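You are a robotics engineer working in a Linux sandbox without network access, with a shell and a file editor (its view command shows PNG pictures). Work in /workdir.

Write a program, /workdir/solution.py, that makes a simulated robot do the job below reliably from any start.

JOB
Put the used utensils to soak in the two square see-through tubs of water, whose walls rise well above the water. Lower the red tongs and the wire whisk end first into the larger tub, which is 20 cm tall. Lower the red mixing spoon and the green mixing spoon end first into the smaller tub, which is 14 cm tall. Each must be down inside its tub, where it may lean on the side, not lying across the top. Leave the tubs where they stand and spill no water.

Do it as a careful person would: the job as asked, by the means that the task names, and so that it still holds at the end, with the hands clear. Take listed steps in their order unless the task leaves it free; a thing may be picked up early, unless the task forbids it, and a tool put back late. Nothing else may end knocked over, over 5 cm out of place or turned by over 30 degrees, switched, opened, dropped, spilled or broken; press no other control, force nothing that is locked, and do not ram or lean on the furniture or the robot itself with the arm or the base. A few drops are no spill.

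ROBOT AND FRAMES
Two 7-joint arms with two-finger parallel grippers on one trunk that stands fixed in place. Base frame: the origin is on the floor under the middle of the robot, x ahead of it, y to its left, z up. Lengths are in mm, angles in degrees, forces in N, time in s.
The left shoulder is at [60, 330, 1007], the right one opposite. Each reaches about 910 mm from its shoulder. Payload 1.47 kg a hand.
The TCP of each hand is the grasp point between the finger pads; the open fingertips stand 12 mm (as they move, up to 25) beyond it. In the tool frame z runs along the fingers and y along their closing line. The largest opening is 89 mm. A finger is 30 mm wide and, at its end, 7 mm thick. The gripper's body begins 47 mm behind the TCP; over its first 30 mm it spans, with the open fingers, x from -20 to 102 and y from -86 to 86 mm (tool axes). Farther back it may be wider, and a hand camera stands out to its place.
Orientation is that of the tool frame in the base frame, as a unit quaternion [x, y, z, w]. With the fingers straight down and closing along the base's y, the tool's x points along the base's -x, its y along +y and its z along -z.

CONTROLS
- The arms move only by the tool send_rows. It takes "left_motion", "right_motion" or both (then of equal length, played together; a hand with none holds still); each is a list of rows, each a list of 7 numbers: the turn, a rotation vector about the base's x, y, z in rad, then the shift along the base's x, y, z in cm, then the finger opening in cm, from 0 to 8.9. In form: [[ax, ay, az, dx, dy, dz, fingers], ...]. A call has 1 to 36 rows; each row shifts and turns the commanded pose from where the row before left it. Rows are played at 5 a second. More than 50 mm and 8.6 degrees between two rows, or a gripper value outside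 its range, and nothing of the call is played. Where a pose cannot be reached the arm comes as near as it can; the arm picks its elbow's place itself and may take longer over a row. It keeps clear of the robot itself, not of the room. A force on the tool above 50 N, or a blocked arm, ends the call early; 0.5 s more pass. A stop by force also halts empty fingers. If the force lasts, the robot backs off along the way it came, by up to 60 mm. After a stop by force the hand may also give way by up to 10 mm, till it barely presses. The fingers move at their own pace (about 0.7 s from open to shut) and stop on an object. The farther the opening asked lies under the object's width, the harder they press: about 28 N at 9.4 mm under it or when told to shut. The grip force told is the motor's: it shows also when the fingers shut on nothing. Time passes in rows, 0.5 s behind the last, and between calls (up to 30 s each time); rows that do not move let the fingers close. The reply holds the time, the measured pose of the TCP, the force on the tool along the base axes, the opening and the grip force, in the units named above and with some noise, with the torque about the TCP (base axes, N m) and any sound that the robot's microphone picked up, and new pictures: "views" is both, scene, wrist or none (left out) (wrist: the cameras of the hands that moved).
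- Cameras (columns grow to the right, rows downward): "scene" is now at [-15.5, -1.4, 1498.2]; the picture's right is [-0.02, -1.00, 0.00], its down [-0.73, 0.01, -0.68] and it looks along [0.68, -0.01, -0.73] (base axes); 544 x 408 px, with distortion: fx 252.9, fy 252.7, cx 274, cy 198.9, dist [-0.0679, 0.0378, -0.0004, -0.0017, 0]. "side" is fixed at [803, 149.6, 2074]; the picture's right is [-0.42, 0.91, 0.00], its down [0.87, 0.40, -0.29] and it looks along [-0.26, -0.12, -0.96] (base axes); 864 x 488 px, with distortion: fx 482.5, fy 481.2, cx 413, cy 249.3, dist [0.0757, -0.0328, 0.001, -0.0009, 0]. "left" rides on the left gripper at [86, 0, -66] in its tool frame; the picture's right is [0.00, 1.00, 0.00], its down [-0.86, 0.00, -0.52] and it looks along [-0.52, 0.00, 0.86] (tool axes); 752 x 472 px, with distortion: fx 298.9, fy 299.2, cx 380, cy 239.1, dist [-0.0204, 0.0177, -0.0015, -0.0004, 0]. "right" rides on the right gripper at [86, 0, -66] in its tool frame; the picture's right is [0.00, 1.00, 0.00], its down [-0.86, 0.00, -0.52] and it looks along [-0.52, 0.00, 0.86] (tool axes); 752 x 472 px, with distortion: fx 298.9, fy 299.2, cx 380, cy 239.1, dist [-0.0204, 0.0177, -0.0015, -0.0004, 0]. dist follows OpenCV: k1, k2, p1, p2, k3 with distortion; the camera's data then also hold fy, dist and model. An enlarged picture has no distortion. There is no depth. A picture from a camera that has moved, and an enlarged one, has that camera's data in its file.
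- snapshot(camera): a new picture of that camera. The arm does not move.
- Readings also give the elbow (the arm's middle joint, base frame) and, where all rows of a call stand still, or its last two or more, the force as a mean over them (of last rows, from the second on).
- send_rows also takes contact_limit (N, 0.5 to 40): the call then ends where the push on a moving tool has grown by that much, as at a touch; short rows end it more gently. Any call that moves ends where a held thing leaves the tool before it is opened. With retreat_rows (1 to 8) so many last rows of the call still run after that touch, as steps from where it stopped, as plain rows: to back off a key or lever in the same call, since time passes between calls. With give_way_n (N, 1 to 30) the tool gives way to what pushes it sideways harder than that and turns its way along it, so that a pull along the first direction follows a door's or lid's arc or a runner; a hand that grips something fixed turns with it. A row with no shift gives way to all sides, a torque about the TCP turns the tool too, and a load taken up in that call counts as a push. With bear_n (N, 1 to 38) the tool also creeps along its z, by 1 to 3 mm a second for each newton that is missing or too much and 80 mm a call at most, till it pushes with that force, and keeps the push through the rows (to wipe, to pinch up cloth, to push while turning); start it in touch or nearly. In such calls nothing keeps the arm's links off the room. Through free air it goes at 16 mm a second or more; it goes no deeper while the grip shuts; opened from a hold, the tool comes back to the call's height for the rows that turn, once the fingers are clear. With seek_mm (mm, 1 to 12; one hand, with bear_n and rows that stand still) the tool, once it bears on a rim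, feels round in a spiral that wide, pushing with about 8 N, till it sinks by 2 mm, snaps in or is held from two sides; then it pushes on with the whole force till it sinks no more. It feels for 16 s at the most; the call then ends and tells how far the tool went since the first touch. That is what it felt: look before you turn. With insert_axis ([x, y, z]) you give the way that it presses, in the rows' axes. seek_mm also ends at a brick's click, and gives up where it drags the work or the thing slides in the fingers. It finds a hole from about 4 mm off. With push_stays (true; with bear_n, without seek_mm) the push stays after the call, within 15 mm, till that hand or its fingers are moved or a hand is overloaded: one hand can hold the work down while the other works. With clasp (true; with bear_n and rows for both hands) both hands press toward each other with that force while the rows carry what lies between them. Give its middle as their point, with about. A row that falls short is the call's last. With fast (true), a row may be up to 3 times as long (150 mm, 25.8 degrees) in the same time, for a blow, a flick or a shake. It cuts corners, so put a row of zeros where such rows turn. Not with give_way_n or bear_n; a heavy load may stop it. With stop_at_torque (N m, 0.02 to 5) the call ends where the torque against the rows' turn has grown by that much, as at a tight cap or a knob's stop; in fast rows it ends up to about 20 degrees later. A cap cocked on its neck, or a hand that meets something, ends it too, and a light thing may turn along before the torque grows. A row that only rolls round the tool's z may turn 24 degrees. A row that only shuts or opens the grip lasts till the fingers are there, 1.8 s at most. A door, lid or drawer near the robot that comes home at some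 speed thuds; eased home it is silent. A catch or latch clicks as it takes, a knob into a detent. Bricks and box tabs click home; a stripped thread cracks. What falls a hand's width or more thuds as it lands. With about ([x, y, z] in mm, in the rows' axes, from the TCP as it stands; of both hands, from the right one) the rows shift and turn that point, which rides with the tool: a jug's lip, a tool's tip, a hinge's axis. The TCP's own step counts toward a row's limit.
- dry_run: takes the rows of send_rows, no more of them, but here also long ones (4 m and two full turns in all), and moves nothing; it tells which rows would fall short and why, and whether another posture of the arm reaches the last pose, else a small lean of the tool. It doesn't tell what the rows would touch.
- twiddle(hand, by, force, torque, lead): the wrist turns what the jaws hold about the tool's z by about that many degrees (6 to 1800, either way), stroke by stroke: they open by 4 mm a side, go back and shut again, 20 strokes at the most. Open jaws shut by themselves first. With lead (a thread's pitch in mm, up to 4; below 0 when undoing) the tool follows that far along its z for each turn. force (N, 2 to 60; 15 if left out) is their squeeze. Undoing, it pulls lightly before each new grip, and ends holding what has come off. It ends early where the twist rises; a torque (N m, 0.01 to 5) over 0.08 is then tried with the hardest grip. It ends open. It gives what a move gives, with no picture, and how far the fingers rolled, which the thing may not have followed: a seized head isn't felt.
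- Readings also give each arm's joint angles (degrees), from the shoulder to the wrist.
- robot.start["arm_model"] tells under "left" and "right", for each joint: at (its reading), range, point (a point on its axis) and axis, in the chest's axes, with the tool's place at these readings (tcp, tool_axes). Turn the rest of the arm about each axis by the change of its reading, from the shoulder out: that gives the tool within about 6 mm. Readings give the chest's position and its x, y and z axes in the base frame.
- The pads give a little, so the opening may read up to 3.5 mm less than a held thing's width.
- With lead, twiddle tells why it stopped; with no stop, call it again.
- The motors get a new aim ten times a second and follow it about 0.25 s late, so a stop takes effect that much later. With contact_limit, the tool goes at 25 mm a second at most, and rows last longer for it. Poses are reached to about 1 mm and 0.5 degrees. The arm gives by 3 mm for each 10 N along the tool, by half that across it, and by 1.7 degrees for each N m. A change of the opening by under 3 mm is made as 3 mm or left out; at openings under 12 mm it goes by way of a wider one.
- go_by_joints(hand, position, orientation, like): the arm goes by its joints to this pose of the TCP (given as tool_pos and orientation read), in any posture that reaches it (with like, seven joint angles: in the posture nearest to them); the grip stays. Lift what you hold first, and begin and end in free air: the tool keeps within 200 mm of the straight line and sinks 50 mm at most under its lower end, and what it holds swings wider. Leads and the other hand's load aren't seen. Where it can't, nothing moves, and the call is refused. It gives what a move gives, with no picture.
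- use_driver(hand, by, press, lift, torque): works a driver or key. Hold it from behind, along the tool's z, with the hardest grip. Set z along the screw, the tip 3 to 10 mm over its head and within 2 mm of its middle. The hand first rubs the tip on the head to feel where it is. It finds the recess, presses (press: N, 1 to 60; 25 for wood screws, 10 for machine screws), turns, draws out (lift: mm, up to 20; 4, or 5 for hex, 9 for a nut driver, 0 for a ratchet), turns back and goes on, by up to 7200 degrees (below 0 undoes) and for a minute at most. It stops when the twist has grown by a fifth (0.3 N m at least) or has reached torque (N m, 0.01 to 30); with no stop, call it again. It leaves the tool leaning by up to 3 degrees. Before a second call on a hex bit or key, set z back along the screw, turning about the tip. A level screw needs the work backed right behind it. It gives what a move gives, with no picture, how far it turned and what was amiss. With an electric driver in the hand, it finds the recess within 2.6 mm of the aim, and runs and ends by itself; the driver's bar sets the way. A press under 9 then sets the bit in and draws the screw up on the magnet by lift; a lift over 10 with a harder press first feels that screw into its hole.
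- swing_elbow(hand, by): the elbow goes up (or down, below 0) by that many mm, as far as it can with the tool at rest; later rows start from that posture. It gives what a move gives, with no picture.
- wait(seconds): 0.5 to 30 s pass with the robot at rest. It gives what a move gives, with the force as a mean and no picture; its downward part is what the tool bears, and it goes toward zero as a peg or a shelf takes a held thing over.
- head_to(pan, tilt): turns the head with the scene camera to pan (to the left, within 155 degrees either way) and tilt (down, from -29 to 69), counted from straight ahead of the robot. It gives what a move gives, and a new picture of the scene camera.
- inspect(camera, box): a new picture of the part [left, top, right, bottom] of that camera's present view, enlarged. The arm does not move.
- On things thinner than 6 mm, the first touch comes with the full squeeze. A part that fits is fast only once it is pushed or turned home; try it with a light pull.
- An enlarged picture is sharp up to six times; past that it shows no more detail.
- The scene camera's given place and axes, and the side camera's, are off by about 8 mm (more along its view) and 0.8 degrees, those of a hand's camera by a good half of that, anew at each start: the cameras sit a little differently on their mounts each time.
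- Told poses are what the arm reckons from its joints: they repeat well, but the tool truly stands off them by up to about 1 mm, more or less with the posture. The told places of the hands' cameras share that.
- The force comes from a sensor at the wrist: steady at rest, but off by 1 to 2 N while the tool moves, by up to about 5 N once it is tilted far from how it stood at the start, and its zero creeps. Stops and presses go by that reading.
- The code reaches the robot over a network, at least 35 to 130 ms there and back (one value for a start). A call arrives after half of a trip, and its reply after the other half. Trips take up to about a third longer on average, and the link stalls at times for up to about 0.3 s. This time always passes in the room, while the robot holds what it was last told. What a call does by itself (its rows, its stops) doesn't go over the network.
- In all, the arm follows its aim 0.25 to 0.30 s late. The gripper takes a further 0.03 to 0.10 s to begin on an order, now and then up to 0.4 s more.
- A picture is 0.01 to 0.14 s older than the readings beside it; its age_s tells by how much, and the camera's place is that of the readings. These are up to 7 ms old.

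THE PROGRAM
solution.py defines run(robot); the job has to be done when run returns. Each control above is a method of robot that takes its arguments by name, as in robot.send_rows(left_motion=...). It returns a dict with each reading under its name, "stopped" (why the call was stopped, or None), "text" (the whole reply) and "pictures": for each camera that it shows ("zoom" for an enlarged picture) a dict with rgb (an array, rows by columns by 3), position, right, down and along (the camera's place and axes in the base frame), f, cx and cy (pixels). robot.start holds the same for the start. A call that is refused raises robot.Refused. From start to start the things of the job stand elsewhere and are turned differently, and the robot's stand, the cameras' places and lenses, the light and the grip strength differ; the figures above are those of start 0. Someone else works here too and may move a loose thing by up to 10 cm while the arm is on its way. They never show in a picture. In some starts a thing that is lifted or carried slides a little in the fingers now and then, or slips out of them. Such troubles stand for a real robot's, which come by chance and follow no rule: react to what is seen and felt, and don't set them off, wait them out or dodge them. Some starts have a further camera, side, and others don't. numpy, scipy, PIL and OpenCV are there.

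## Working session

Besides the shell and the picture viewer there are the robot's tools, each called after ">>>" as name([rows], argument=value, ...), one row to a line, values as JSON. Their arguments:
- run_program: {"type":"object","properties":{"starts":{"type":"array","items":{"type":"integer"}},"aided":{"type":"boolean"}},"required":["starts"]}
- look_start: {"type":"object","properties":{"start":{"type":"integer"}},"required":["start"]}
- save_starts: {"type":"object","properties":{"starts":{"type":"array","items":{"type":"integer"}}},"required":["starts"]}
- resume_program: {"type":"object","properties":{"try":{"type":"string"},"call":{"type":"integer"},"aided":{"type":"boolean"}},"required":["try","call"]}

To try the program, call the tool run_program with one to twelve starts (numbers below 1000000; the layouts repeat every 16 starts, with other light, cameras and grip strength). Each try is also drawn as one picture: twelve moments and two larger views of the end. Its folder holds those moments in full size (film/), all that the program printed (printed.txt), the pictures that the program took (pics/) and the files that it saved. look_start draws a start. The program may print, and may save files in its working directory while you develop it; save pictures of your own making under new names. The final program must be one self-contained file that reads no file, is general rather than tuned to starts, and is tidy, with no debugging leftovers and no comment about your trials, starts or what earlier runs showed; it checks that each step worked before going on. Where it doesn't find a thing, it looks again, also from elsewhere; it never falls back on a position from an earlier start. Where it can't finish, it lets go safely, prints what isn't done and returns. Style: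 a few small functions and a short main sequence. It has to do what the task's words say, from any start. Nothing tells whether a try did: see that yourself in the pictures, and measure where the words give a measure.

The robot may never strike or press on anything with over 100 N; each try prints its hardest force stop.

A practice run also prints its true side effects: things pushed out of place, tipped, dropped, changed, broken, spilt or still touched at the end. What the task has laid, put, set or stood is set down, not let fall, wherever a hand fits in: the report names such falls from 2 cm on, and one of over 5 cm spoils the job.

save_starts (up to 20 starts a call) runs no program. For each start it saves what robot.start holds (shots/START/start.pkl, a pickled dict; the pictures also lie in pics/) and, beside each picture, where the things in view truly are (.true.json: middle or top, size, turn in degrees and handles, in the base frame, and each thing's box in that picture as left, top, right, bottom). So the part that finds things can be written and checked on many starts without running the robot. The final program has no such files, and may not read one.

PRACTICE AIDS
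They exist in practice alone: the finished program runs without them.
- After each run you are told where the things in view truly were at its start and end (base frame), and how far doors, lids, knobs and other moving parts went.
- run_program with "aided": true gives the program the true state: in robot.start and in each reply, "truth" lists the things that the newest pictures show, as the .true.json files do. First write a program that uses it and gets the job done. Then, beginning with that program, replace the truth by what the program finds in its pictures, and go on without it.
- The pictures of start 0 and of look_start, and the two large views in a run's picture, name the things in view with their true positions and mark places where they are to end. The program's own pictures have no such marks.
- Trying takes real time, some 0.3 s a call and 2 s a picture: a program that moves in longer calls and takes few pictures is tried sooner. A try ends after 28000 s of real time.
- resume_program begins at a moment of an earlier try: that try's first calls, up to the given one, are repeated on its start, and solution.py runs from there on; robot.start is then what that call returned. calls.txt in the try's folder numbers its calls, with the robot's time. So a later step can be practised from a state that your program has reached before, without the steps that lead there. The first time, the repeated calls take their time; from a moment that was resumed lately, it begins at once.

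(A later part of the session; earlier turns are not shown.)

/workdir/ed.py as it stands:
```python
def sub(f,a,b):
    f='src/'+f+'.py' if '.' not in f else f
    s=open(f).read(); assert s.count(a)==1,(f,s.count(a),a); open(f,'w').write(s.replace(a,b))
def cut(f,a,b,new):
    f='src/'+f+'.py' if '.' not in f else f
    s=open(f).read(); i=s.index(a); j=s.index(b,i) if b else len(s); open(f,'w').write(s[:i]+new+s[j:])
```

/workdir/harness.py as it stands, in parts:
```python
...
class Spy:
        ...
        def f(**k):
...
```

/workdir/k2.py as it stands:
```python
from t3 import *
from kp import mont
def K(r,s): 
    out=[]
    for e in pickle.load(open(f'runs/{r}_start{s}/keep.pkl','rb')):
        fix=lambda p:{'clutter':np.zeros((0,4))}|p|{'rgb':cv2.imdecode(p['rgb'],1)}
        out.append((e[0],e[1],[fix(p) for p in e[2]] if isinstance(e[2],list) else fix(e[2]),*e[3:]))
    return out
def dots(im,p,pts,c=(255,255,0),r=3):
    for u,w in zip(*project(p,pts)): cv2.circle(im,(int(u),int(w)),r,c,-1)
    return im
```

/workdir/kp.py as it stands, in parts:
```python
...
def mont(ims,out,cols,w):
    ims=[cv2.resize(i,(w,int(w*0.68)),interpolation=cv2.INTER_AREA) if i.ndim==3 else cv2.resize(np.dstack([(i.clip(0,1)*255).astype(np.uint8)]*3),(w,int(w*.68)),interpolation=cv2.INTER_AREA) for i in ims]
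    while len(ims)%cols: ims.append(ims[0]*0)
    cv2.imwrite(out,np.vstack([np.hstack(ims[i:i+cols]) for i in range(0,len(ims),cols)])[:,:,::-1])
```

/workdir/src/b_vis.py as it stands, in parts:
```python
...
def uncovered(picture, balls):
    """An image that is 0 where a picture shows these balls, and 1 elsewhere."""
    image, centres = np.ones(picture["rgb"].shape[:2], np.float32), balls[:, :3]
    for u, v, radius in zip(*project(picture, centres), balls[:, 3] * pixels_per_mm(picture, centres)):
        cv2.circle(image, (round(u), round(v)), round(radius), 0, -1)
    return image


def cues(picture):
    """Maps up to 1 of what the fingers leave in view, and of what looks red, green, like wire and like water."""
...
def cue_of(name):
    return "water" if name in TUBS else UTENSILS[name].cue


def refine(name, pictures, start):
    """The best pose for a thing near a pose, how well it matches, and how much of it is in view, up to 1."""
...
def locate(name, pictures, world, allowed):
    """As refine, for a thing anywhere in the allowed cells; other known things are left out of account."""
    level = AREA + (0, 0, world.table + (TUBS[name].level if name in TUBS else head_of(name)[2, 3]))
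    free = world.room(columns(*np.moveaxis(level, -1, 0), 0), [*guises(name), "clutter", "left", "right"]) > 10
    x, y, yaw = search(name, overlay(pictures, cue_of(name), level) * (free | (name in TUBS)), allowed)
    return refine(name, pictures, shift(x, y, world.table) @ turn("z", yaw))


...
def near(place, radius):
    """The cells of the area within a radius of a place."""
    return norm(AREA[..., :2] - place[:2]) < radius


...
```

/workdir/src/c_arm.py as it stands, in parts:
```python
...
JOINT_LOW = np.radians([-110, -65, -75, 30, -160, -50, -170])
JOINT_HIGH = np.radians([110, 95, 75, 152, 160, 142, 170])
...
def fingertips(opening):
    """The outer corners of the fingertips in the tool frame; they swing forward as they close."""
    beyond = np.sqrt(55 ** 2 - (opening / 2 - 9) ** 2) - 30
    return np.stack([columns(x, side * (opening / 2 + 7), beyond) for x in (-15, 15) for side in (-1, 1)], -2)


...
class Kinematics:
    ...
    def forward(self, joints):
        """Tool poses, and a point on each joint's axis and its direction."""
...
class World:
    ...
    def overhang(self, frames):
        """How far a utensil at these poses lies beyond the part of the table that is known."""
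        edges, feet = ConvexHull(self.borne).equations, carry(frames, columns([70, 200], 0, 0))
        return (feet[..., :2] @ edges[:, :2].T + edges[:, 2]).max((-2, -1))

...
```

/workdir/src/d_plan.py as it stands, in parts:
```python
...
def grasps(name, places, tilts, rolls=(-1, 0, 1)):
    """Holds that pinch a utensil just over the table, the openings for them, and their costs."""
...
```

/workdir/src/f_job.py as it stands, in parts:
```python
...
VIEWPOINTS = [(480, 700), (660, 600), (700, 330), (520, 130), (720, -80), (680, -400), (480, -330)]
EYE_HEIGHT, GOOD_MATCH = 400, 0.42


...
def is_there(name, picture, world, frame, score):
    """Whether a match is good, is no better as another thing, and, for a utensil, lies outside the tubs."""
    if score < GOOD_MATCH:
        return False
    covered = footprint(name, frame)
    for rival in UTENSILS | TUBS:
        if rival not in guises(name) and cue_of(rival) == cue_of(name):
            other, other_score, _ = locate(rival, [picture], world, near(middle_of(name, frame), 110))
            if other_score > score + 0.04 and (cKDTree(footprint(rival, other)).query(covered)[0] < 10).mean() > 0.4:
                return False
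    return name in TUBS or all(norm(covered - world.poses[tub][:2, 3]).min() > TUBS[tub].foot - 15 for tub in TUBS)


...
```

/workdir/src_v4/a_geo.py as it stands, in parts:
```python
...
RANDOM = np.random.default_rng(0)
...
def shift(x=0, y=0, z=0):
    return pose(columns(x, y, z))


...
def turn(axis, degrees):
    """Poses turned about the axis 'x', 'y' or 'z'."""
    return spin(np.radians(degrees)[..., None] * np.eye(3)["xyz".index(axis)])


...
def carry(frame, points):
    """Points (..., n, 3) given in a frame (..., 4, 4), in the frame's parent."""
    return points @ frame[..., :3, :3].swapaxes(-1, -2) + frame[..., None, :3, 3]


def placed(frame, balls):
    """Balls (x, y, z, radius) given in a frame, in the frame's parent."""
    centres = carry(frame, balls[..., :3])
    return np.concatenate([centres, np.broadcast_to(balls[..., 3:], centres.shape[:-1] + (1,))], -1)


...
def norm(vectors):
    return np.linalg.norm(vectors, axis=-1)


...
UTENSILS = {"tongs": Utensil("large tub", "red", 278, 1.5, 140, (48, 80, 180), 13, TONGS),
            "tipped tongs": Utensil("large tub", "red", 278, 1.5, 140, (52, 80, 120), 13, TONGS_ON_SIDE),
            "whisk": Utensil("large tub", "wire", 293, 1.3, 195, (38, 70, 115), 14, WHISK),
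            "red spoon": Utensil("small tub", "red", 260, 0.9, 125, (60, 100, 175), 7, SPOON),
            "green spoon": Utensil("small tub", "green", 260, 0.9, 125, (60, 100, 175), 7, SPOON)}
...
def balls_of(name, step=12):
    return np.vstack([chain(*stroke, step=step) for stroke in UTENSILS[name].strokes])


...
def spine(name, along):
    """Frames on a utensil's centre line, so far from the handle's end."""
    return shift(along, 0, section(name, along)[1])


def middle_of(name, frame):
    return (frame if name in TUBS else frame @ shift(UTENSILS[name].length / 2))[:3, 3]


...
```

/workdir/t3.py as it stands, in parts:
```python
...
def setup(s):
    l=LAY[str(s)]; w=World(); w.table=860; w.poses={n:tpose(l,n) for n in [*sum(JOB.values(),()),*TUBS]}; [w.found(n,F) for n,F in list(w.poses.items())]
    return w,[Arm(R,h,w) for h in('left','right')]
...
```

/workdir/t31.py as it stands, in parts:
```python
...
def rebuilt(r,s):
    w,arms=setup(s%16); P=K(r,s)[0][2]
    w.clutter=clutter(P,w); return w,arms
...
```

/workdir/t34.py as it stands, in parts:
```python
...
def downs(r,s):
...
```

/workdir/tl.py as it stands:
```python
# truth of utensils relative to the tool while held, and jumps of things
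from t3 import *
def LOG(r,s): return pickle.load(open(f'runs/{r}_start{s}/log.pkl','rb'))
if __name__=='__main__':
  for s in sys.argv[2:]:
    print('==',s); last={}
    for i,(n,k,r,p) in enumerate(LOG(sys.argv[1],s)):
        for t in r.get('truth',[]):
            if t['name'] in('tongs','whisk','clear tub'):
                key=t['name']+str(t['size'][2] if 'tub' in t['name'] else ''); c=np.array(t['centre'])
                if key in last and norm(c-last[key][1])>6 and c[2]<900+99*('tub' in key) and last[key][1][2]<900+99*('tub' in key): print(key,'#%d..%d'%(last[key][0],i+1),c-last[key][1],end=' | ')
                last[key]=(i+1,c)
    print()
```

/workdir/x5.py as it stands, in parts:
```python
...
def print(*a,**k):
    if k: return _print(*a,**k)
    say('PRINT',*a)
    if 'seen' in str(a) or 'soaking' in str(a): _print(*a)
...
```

View /workdir/my/a.png

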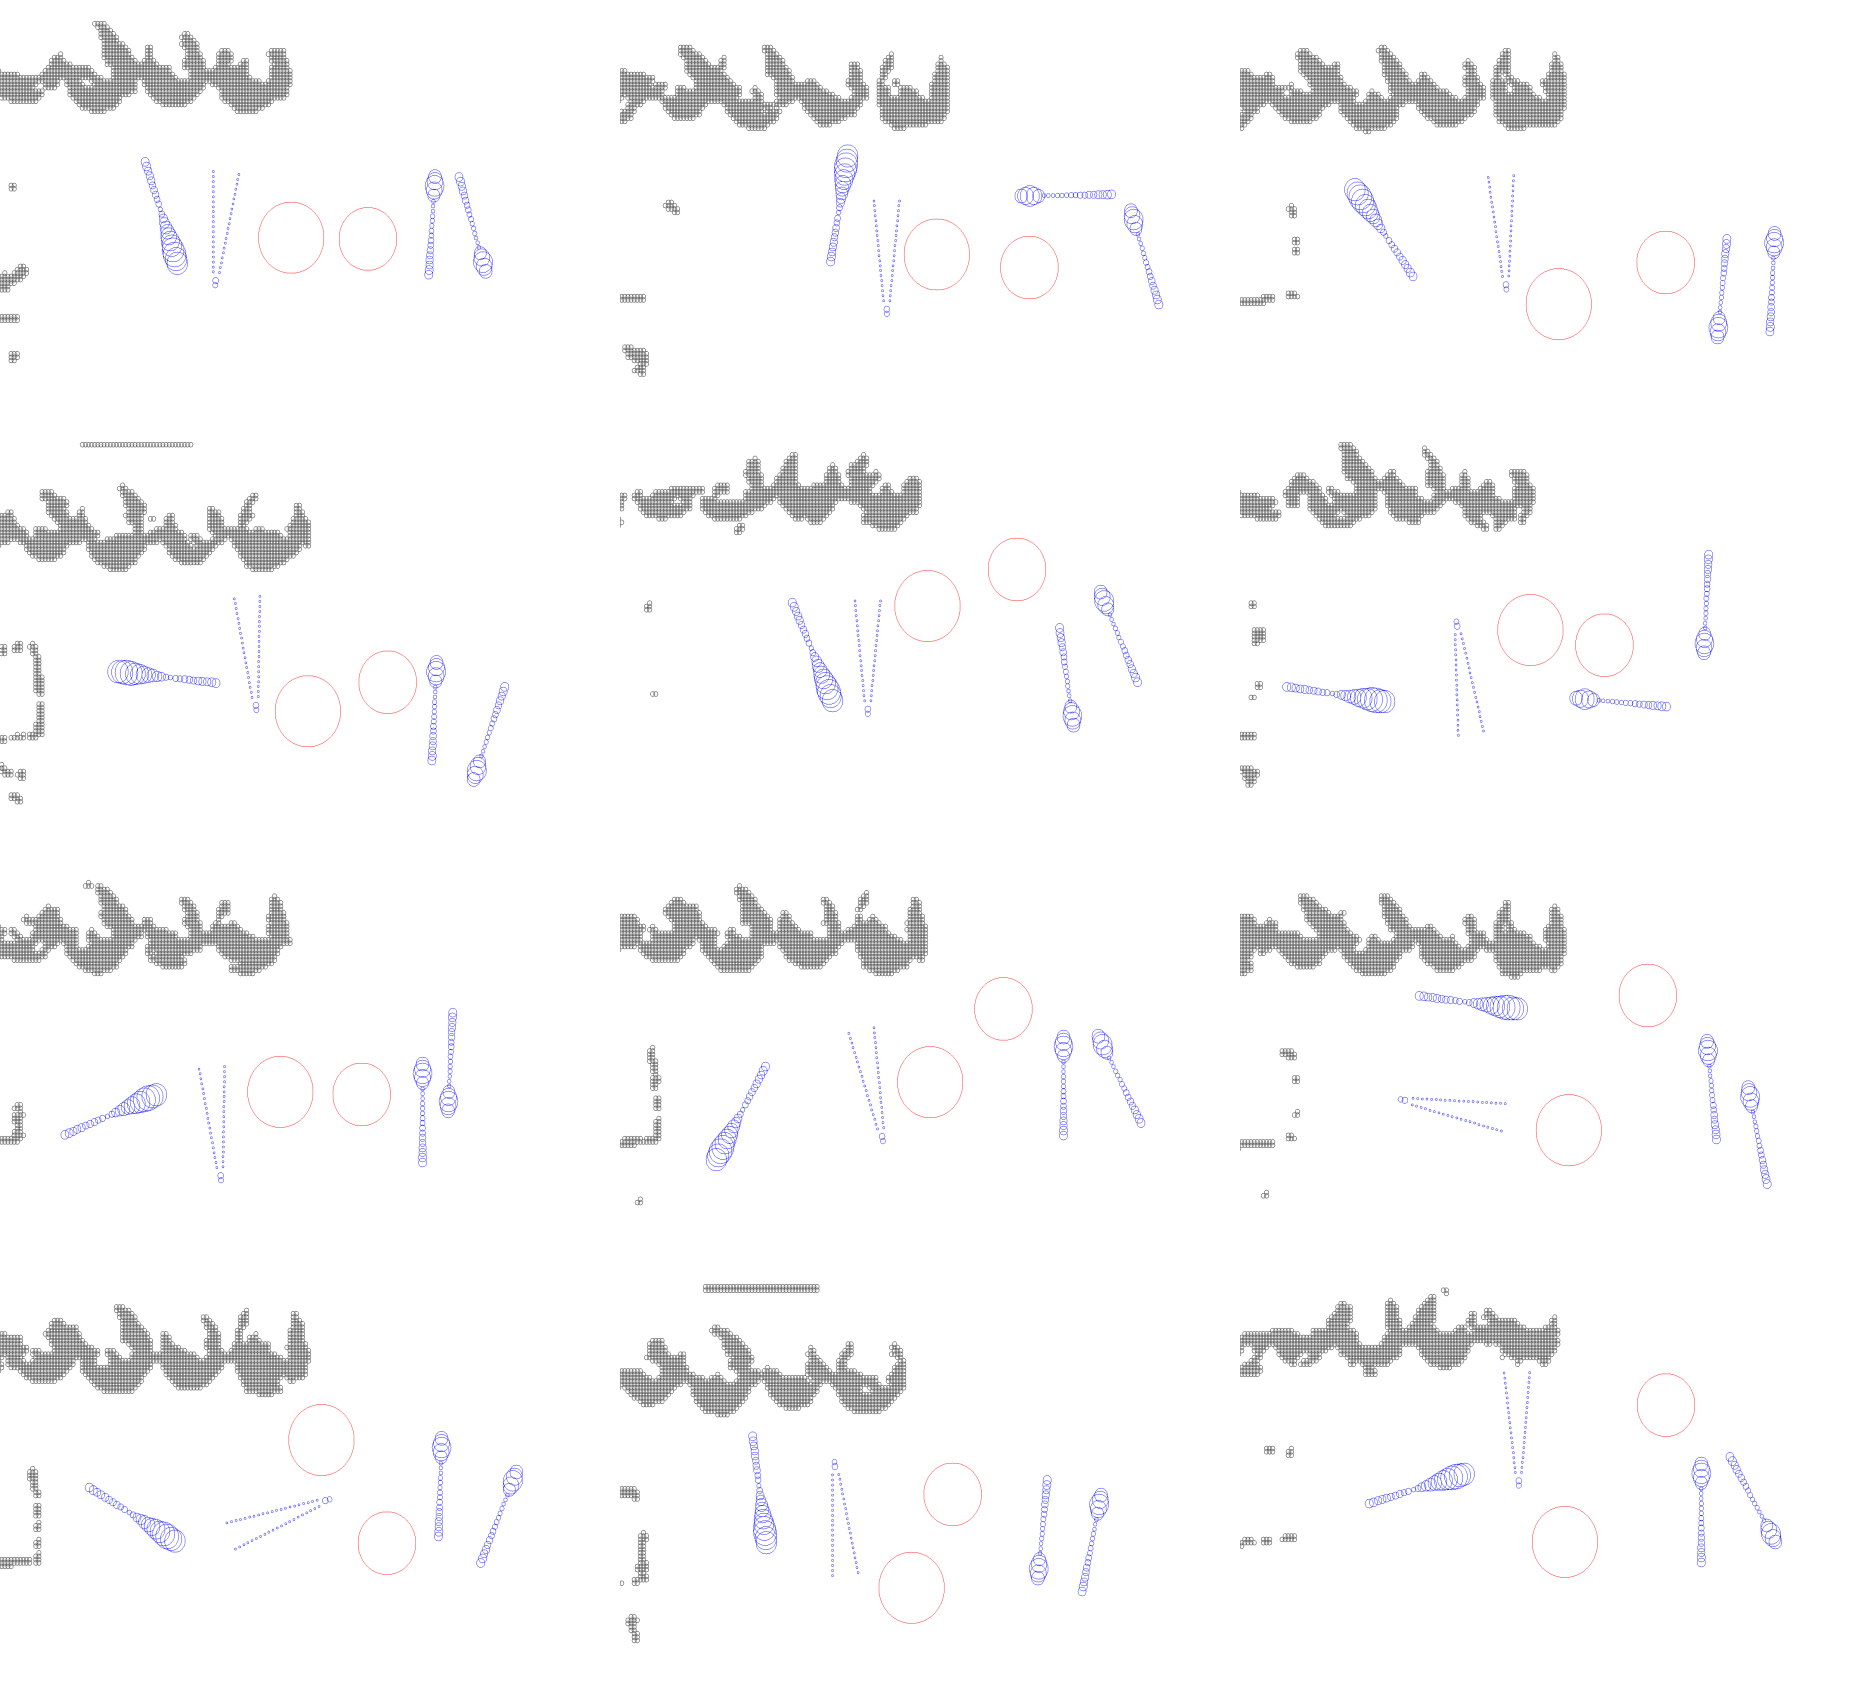

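```bash
cd /workdir && cat > t43.py <<'E'
from t34 import *
from t31 import rebuilt
for r,s in (('020',128),('020',131)):
    w,arms=rebuilt(r,s); w.poses.pop('whisk'); w.poses.pop('tongs'); out=[]
    for i,P,T in downs(r,s):
        if i<110 or P['side']!='left': continue
        P=P|{'clutter':w.clutter}; t=[t for t in T if t['name']=='whisk']
        F,sc,sh=locate('whisk',[P],w,near(P['position'],200)); m=middle_of('whisk',F)
        true=t and norm(m[:2]-t[0]['centre'][:2])<30
        out.append('%s%.2f(%.0f,%.0f|%.0f)'%('T' if true else '',sc,*m[:2],w.overhang(F)))
    print(s,*out)
E
python3 t43.py
```

```text
128 T0.75(894,350|59) 0.24(404,493|196) 0.20(654,748|326) 0.20(854,372|43) 0.27(402,53|72) 0.27(529,758|311) T0.59(891,348|55) 0.36(694,860|506) 0.31(410,148|87) 0.37(698,865|511) 0.22(606,755|315) 0.25(646,746|322) 0.21(827,350|24) 0.39(407,36|54) 0.26(888,217|51) 0.36(695,878|525) 0.18(287,-18|221) 0.37(698,863|509) 0.25(529,165|37) 0.46(696,896|516) 0.27(397,601|246) 0.31(711,826|452) 0.19(841,350|32) 0.30(405,61|70) 0.24(528,755|310) 0.35(420,273|108) 0.23(521,150|16) 0.20(406,689|285) 0.44(556,752|304) 0.37(872,457|140) 0.32(405,201|106) 0.32(528,753|308) 0.45(699,896|518) 0.31(710,813|438) 0.30(533,760|313) 0.23(397,559|233) 0.30(710,822|447) 0.22(809,214|6) 0.47(408,34|52) 0.28(529,754|310) 0.24(712,845|468) 0.24(529,755|311)
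131 T0.91(695,450|40) 0.20(462,262|109) T0.79(866,458|221) 0.27(446,535|206) 0.29(746,763|286) T0.85(867,459|222) 0.31(427,30|67) T0.83(864,455|219) 0.45(451,101|54) T0.89(731,360|5) 0.24(555,177|13) T0.92(828,392|135) T0.93(825,389|132) 0.20(551,177|17) T0.88(802,368|51) 0.19(307,27|235) T0.86(837,399|101) 0.31(550,167|38) T0.85(928,454|248) T0.86(926,451|246) 0.25(397,48|133) T0.61(949,450|254) 0.38(620,760|163) 0.34(698,757|240) 0.61(568,593|118) 0.30(448,57|38) 0.34(587,754|197) 0.46(590,748|190) 0.58(439,761|292) 0.27(446,530|205) 0.26(682,750|222) 0.28(456,300|112) 0.37(449,43|39) 0.39(638,757|176) 0.41(673,764|208) 0.43(655,760|191) 0.56(637,753|175) 0.35(350,142|191) 0.16(741,913|322) 0.22(449,241|104) 0.20(751,881|341) 0.16(283,15|264) 0.42(674,753|206) 0.25(411,-5|90) 0.19(741,914|323) 0.28(399,174|115) 0.42(670,754|203) 0.29(454,193|89)
```

```bash
cd /workdir && cat > t44.py <<'E'
from t34 import *
from t31 import rebuilt
ims=[]
for r,s in (('020',128),('020',131)):
    w,arms=rebuilt(r,s); w.poses.pop('whisk'); w.poses.pop('tongs'); out=[]
    for i,P,T in downs(r,s):
        if i<110 or P['side']!='left': continue
        P=P|{'clutter':w.clutter}; t=[t for t in T if t['name']=='whisk']
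        F,sc,sh=locate('whisk',[P],w,near(P['position'],200)); m=middle_of('whisk',F)
        true=t and norm(m[:2]-t[0]['centre'][:2])<30
        if sc>.4:
            fl=refine('whisk',[P],F@shift(293)@turn('z',180))[1]
            out.append('%s%.2f/%.2f(%.0f,%.0f)'%('T' if true else '',sc,fl,*m[:2]))
        if not true and sc>.44:
            im=P['rgb'].copy(); im[uncovered(P,w.clutter)==0,2]=200
            dots(im,P,placed(F,balls_of('whisk'))[:,:3],r=2); ims+=[im,cues(P)['wire']]
    print(s,*out)
if ims: mont(ims,'my/a.png',4,400)
E
python3 t44.py
```

```text
128 T0.75/0.30(894,350) T0.59/0.36(891,348) 0.46/0.43(696,896) 0.44/0.30(556,752) 0.45/0.41(699,896) 0.47/0.28(408,34)
131 T0.91/0.23(695,450) T0.79/0.18(866,458) T0.85/0.19(867,459) T0.83/0.31(864,455) 0.45/0.32(451,101) T0.89/0.21(731,360) T0.92/0.20(828,392) T0.93/0.32(825,389) T0.88/0.36(802,368) T0.86/0.21(837,399) T0.85/0.18(928,454) T0.86/0.20(926,451) T0.61/0.37(949,450) 0.61/0.29(568,593) 0.46/0.09(590,748) 0.58/0.32(439,761) 0.41/0.28(673,764) 0.43/0.45(655,760) 0.56/0.49(637,753) 0.42/0.24(674,753) 0.42/0.24(670,754)
```

View /workdir/my/a.png

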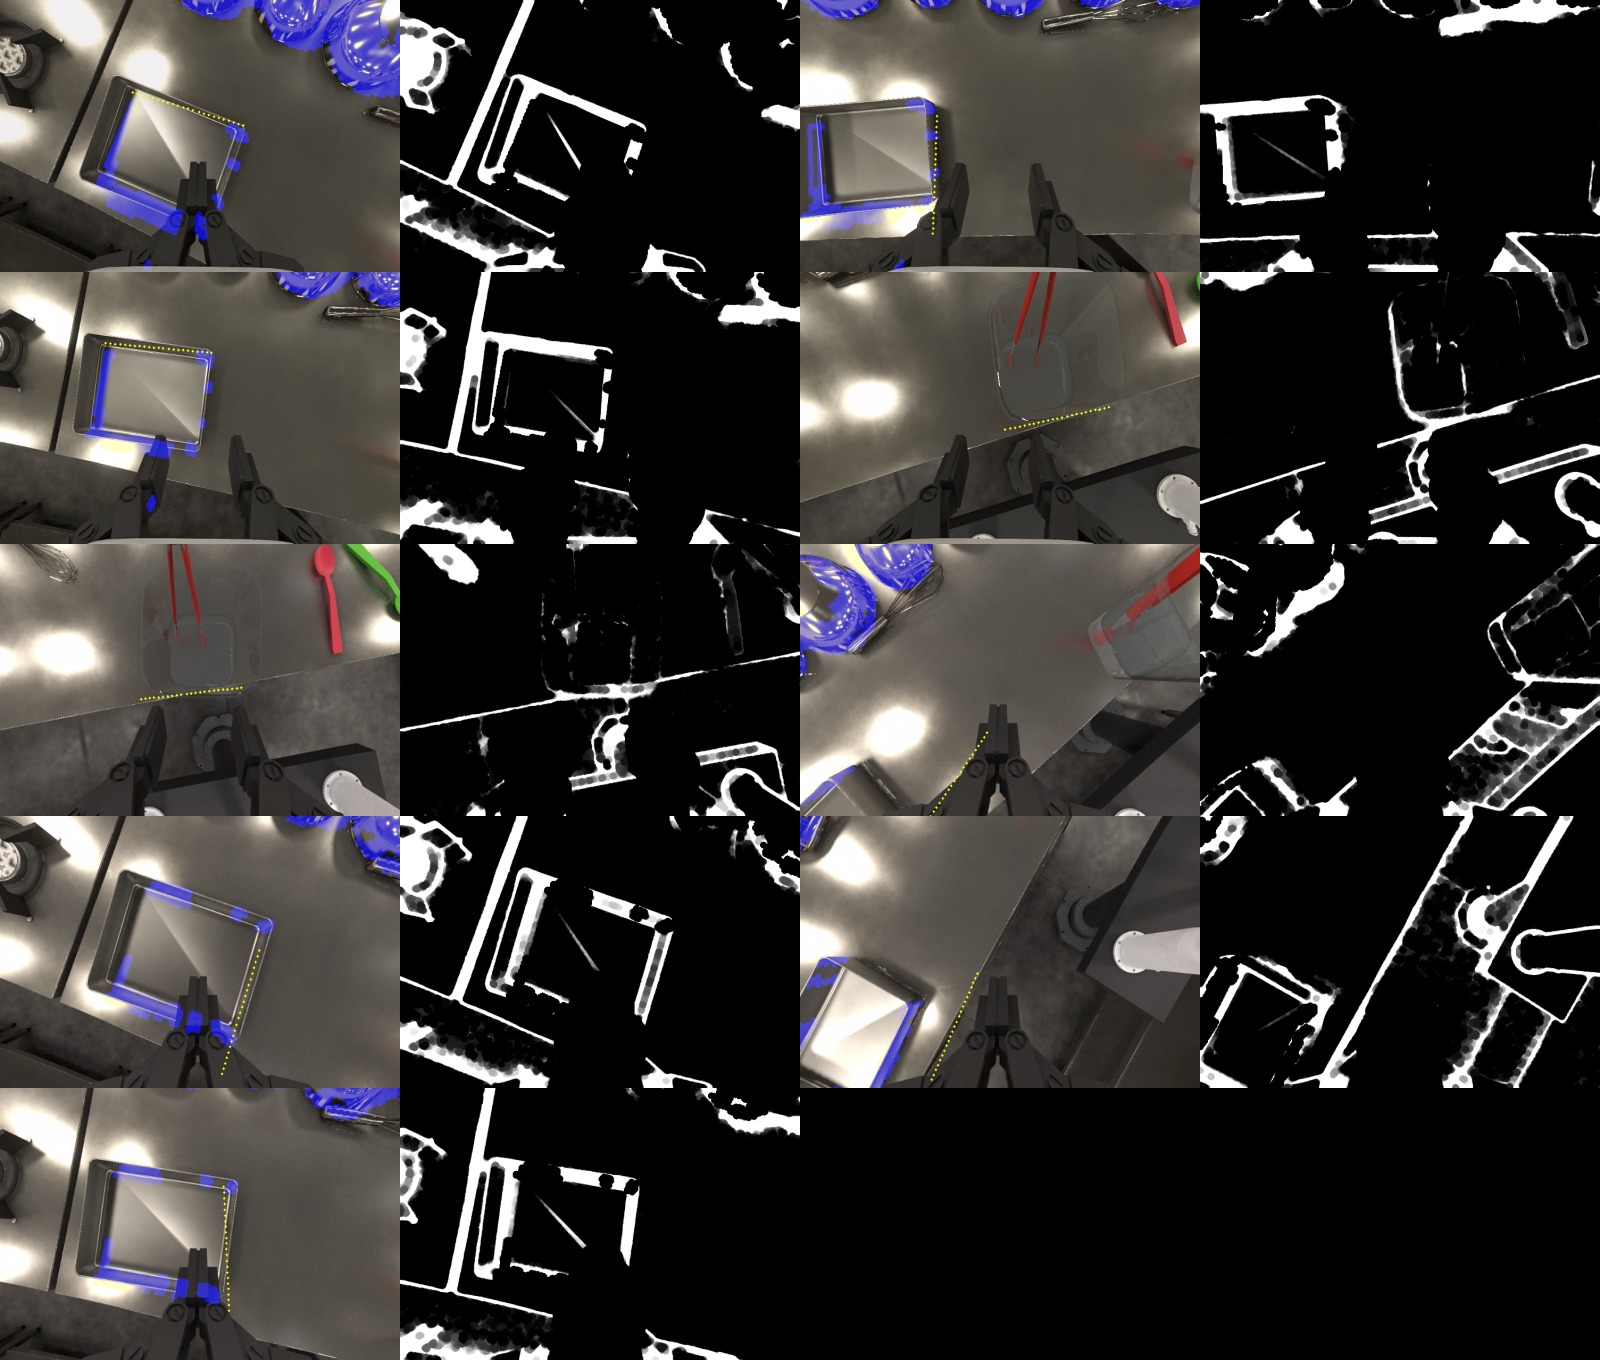

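```bash
cd /workdir && python3 - <<'E'
from ed import *
sub('f_job','EYE_HEIGHT, GOOD_MATCH = 400, 0.42\n','EYE_HEIGHT = 400\nGOOD_MATCH = {"red": 0.42, "green": 0.42, "water": 0.42, "wire": 0.55}\n')
sub('f_job','if score < GOOD_MATCH:','if score < GOOD_MATCH[cue_of(name)]:')
E
cat > t45.py <<'E'
from t31 import *
for n in UTENSILS:
  for al in (60,90,115,135,160):
    out=[]
    for roll in (0,1,2,2.5,3):
        h,o,c=grasps(n,[al],[0],[roll]); h=h[0]; tip=carry(h,fingertips(22)).mean(0); sp=spine(n,al)[:3,3]
        out.append('%.0f:%.1f(%.0f)'%(roll*UTENSILS[n].roll,(tip-sp)@h[:3,2],carry(h,fingertips(o[0]))[:,2].min()))
    print(n,al,'open %.0f'%o[0],*out)
E
python3 t45.py; cat t20.py
```

```text
tongs 60 open 58 0:14.0(5) 13:9.2(2) 26:3.0(-0) 32:-0.4(-1) 39:-3.9(-2)
tongs 90 open 64 0:14.0(6) 13:9.2(2) 26:3.0(-0) 32:-0.4(-1) 39:-3.9(-3)
tongs 115 open 69 0:14.0(7) 13:9.2(3) 26:3.0(-0) 32:-0.4(-2) 39:-3.9(-3)
tongs 135 open 73 0:14.0(8) 13:9.2(3) 26:3.0(-0) 32:-0.4(-2) 39:-3.9(-4)
tongs 160 open 79 0:14.0(10) 13:9.2(4) 26:3.0(0) 32:-0.4(-2) 39:-3.9(-4)
tipped tongs 60 open 50 0:17.9(3) 13:13.2(1) 26:7.3(0) 32:4.3(0) 39:1.1(-0)
tipped tongs 90 open 51 0:20.6(3) 13:16.0(1) 26:10.3(0) 32:7.5(-0) 39:4.6(-0)
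tipped tongs 115 open 51 0:22.9(4) 13:18.3(1) 26:12.9(0) 32:10.2(-0) 39:7.5(-0)
tipped tongs 135 open 51 0:24.7(4) 13:20.2(1) 26:14.9(0) 32:12.4(-0) 39:9.8(-1)
tipped tongs 160 open 52 0:27.0(4) 13:22.5(1) 26:17.4(0) 32:15.1(-0) 39:12.8(-1)
whisk 60 open 50 0:14.3(3) 14:9.0(1) 28:2.3(0) 35:-1.4(-0) 42:-5.4(-0)
whisk 90 open 48 0:16.3(3) 14:11.1(1) 28:4.5(0) 35:1.1(0) 42:-2.7(-0)
whisk 115 open 47 0:17.9(3) 14:12.7(1) 28:6.3(1) 35:3.0(0) 42:-0.5(0)
whisk 135 open 44 0:19.4(3) 14:14.3(1) 28:8.0(1) 35:4.9(1) 42:1.5(1)
whisk 160 open 56 0:21.2(4) 14:16.1(1) 28:10.1(-0) 35:7.1(-1) 42:3.9(-2)
red spoon 60 open 49 0:7.2(3) 7:5.1(2) 14:1.7(1) 18:-0.1(1) 21:-1.9(1)
red spoon 90 open 46 0:9.7(3) 7:7.6(1) 14:4.3(1) 18:2.5(1) 21:0.8(1)
red spoon 115 open 44 0:11.8(3) 7:9.6(1) 14:6.4(1) 18:4.7(1) 21:3.0(1)
red spoon 135 open 43 0:12.7(2) 7:10.6(1) 14:7.4(1) 18:5.7(1) 21:4.0(1)
red spoon 160 open 42 0:11.3(2) 7:9.2(1) 14:6.0(1) 18:4.3(1) 21:2.5(1)
green spoon 60 open 49 0:7.2(3) 7:5.1(2) 14:1.7(1) 18:-0.1(1) 21:-1.9(1)
green spoon 90 open 46 0:9.7(3) 7:7.6(1) 14:4.3(1) 18:2.5(1) 21:0.8(1)
green spoon 115 open 44 0:11.8(3) 7:9.6(1) 14:6.4(1) 18:4.7(1) 21:3.0(1)
green spoon 135 open 43 0:12.7(2) 7:10.6(1) 14:7.4(1) 18:5.7(1) 21:4.0(1)
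green spoon 160 open 42 0:11.3(2) 7:9.2(1) 14:6.0(1) 18:4.3(1) 21:2.5(1)
from t3 import *
def intub(w,name):
    F=w.poses[UTENSILS[name].tub]@leanings(name,10,[0,90]); c=w.room(placed(F,balls_of(name)),[name]+list(TUBS)).min(1)
    w.poses[name]=F[G.choice(np.flatnonzero(c>=min(0,c.max())))]
def case(k):
    global G
    G=np.random.default_rng(k); s=k%16; w,arms=setup(s); i=G.integers(4); names=list(sum(JOB.values(),())); name=names[i]
    w.clutter=np.vstack([chain((990,y,870,70),(990,y+1,880,70)) for y in range(100,900,170)])
    for n in names[:i]: intub(w,n)
    while 1:
        a=(w.poses[name]@head_of(name))[:3,3]; b=w.poses[UTENSILS[name].tub][:3,3]; p=a+(b-a)*G.uniform(0,.8)+G.normal(0,30,3); p[2]=860
        F=pose(p)@turn('z',G.uniform(0,360))@shift(-UTENSILS[name].length*G.uniform(.6,1)); B=placed(F,balls_of(name))
        c=carry(F,np.array([[UTENSILS[name].balance-30,0,0],[UTENSILS[name].balance+30,0,0]]))
        if w.room(B,[name]).min()>0 and c[:,0].min()>430 and c[:,1].min()>-500 and all(norm(B[:,:2]-w.poses[t][:2,3]).min()>70 for t in TUBS): break
    w.found(name,F); return w,arms,name
if __name__=='__main__':
  for k in eval(sys.argv[1]):
    w,arms,name=case(k); F=w.poses[name]; t0=time.time()
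    try: p=choose_plan(arms,[name],3); o='%s %.1f m%d'%(p.act,p.cost,w.margin); c=p.cost
    except Trouble: o='NONE'; c=99
    print(k,name[:5],o,*((middle_of(name,F)[:2],'yaw %.0f'%np.degrees(np.arctan2(F[1,0],F[0,0])),'room %.0f/%.0f'%tuple(w.room(placed(F,balls_of(name))[sl],[name]).min() for sl in (slice(0,10),slice(None)))) if c>5 else ()),flush=True)
```

```bash
cd /workdir && cat > t46.py <<'E'
from t31 import *
w,arms=setup(0); a=arms[0]
q=RANDOM.uniform(JOINT_LOW,JOINT_HIGH,(20000,7)); T,P,A=a.forward(q)
for k in (220,230,240,250,260):
    d=norm(T[:,:3,3]-k*T[:,:3,2]-a.points[1]); e=q[:,3]<np.radians(32); print(k,d[e].min(),d[e].max())
print(a.points, np.degrees(a.zero)); print(norm(T[:,:3,3]-a.points[1]).max())
print(st['arm_model']['left']['range'] if 'range' in st['arm_model']['left'] else st['arm_model']['left'].keys())
E
python3 t46.py
```

```text
220 594.1942353247143 727.3822123509735
230 589.0068291123042 725.2301046013549
240 583.9446036986213 723.6503642476366
250 579.0108424170908 723.2109482429998
260 574.2088566753026 724.3755175653506
[[  60.  330. 1007.]
 [  60.  330. 1007.]
 [  -4.  377. 1289.]
 [  34.  343. 1303.]
 [ 249.  145. 1498.]
 [ 249.  145. 1498.]
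 [ 306.   94. 1401.]] [  36.  -16.    5.   85.    2.  111. -138.]
905.0732891717917
[[-175.0, 175.0], [-116.0, 118.0], [-175.0, 175.0], [-3.0, 181.0], [-175.0, 175.0], [-95.0, 178.0], [-175.0, 175.0]]
```

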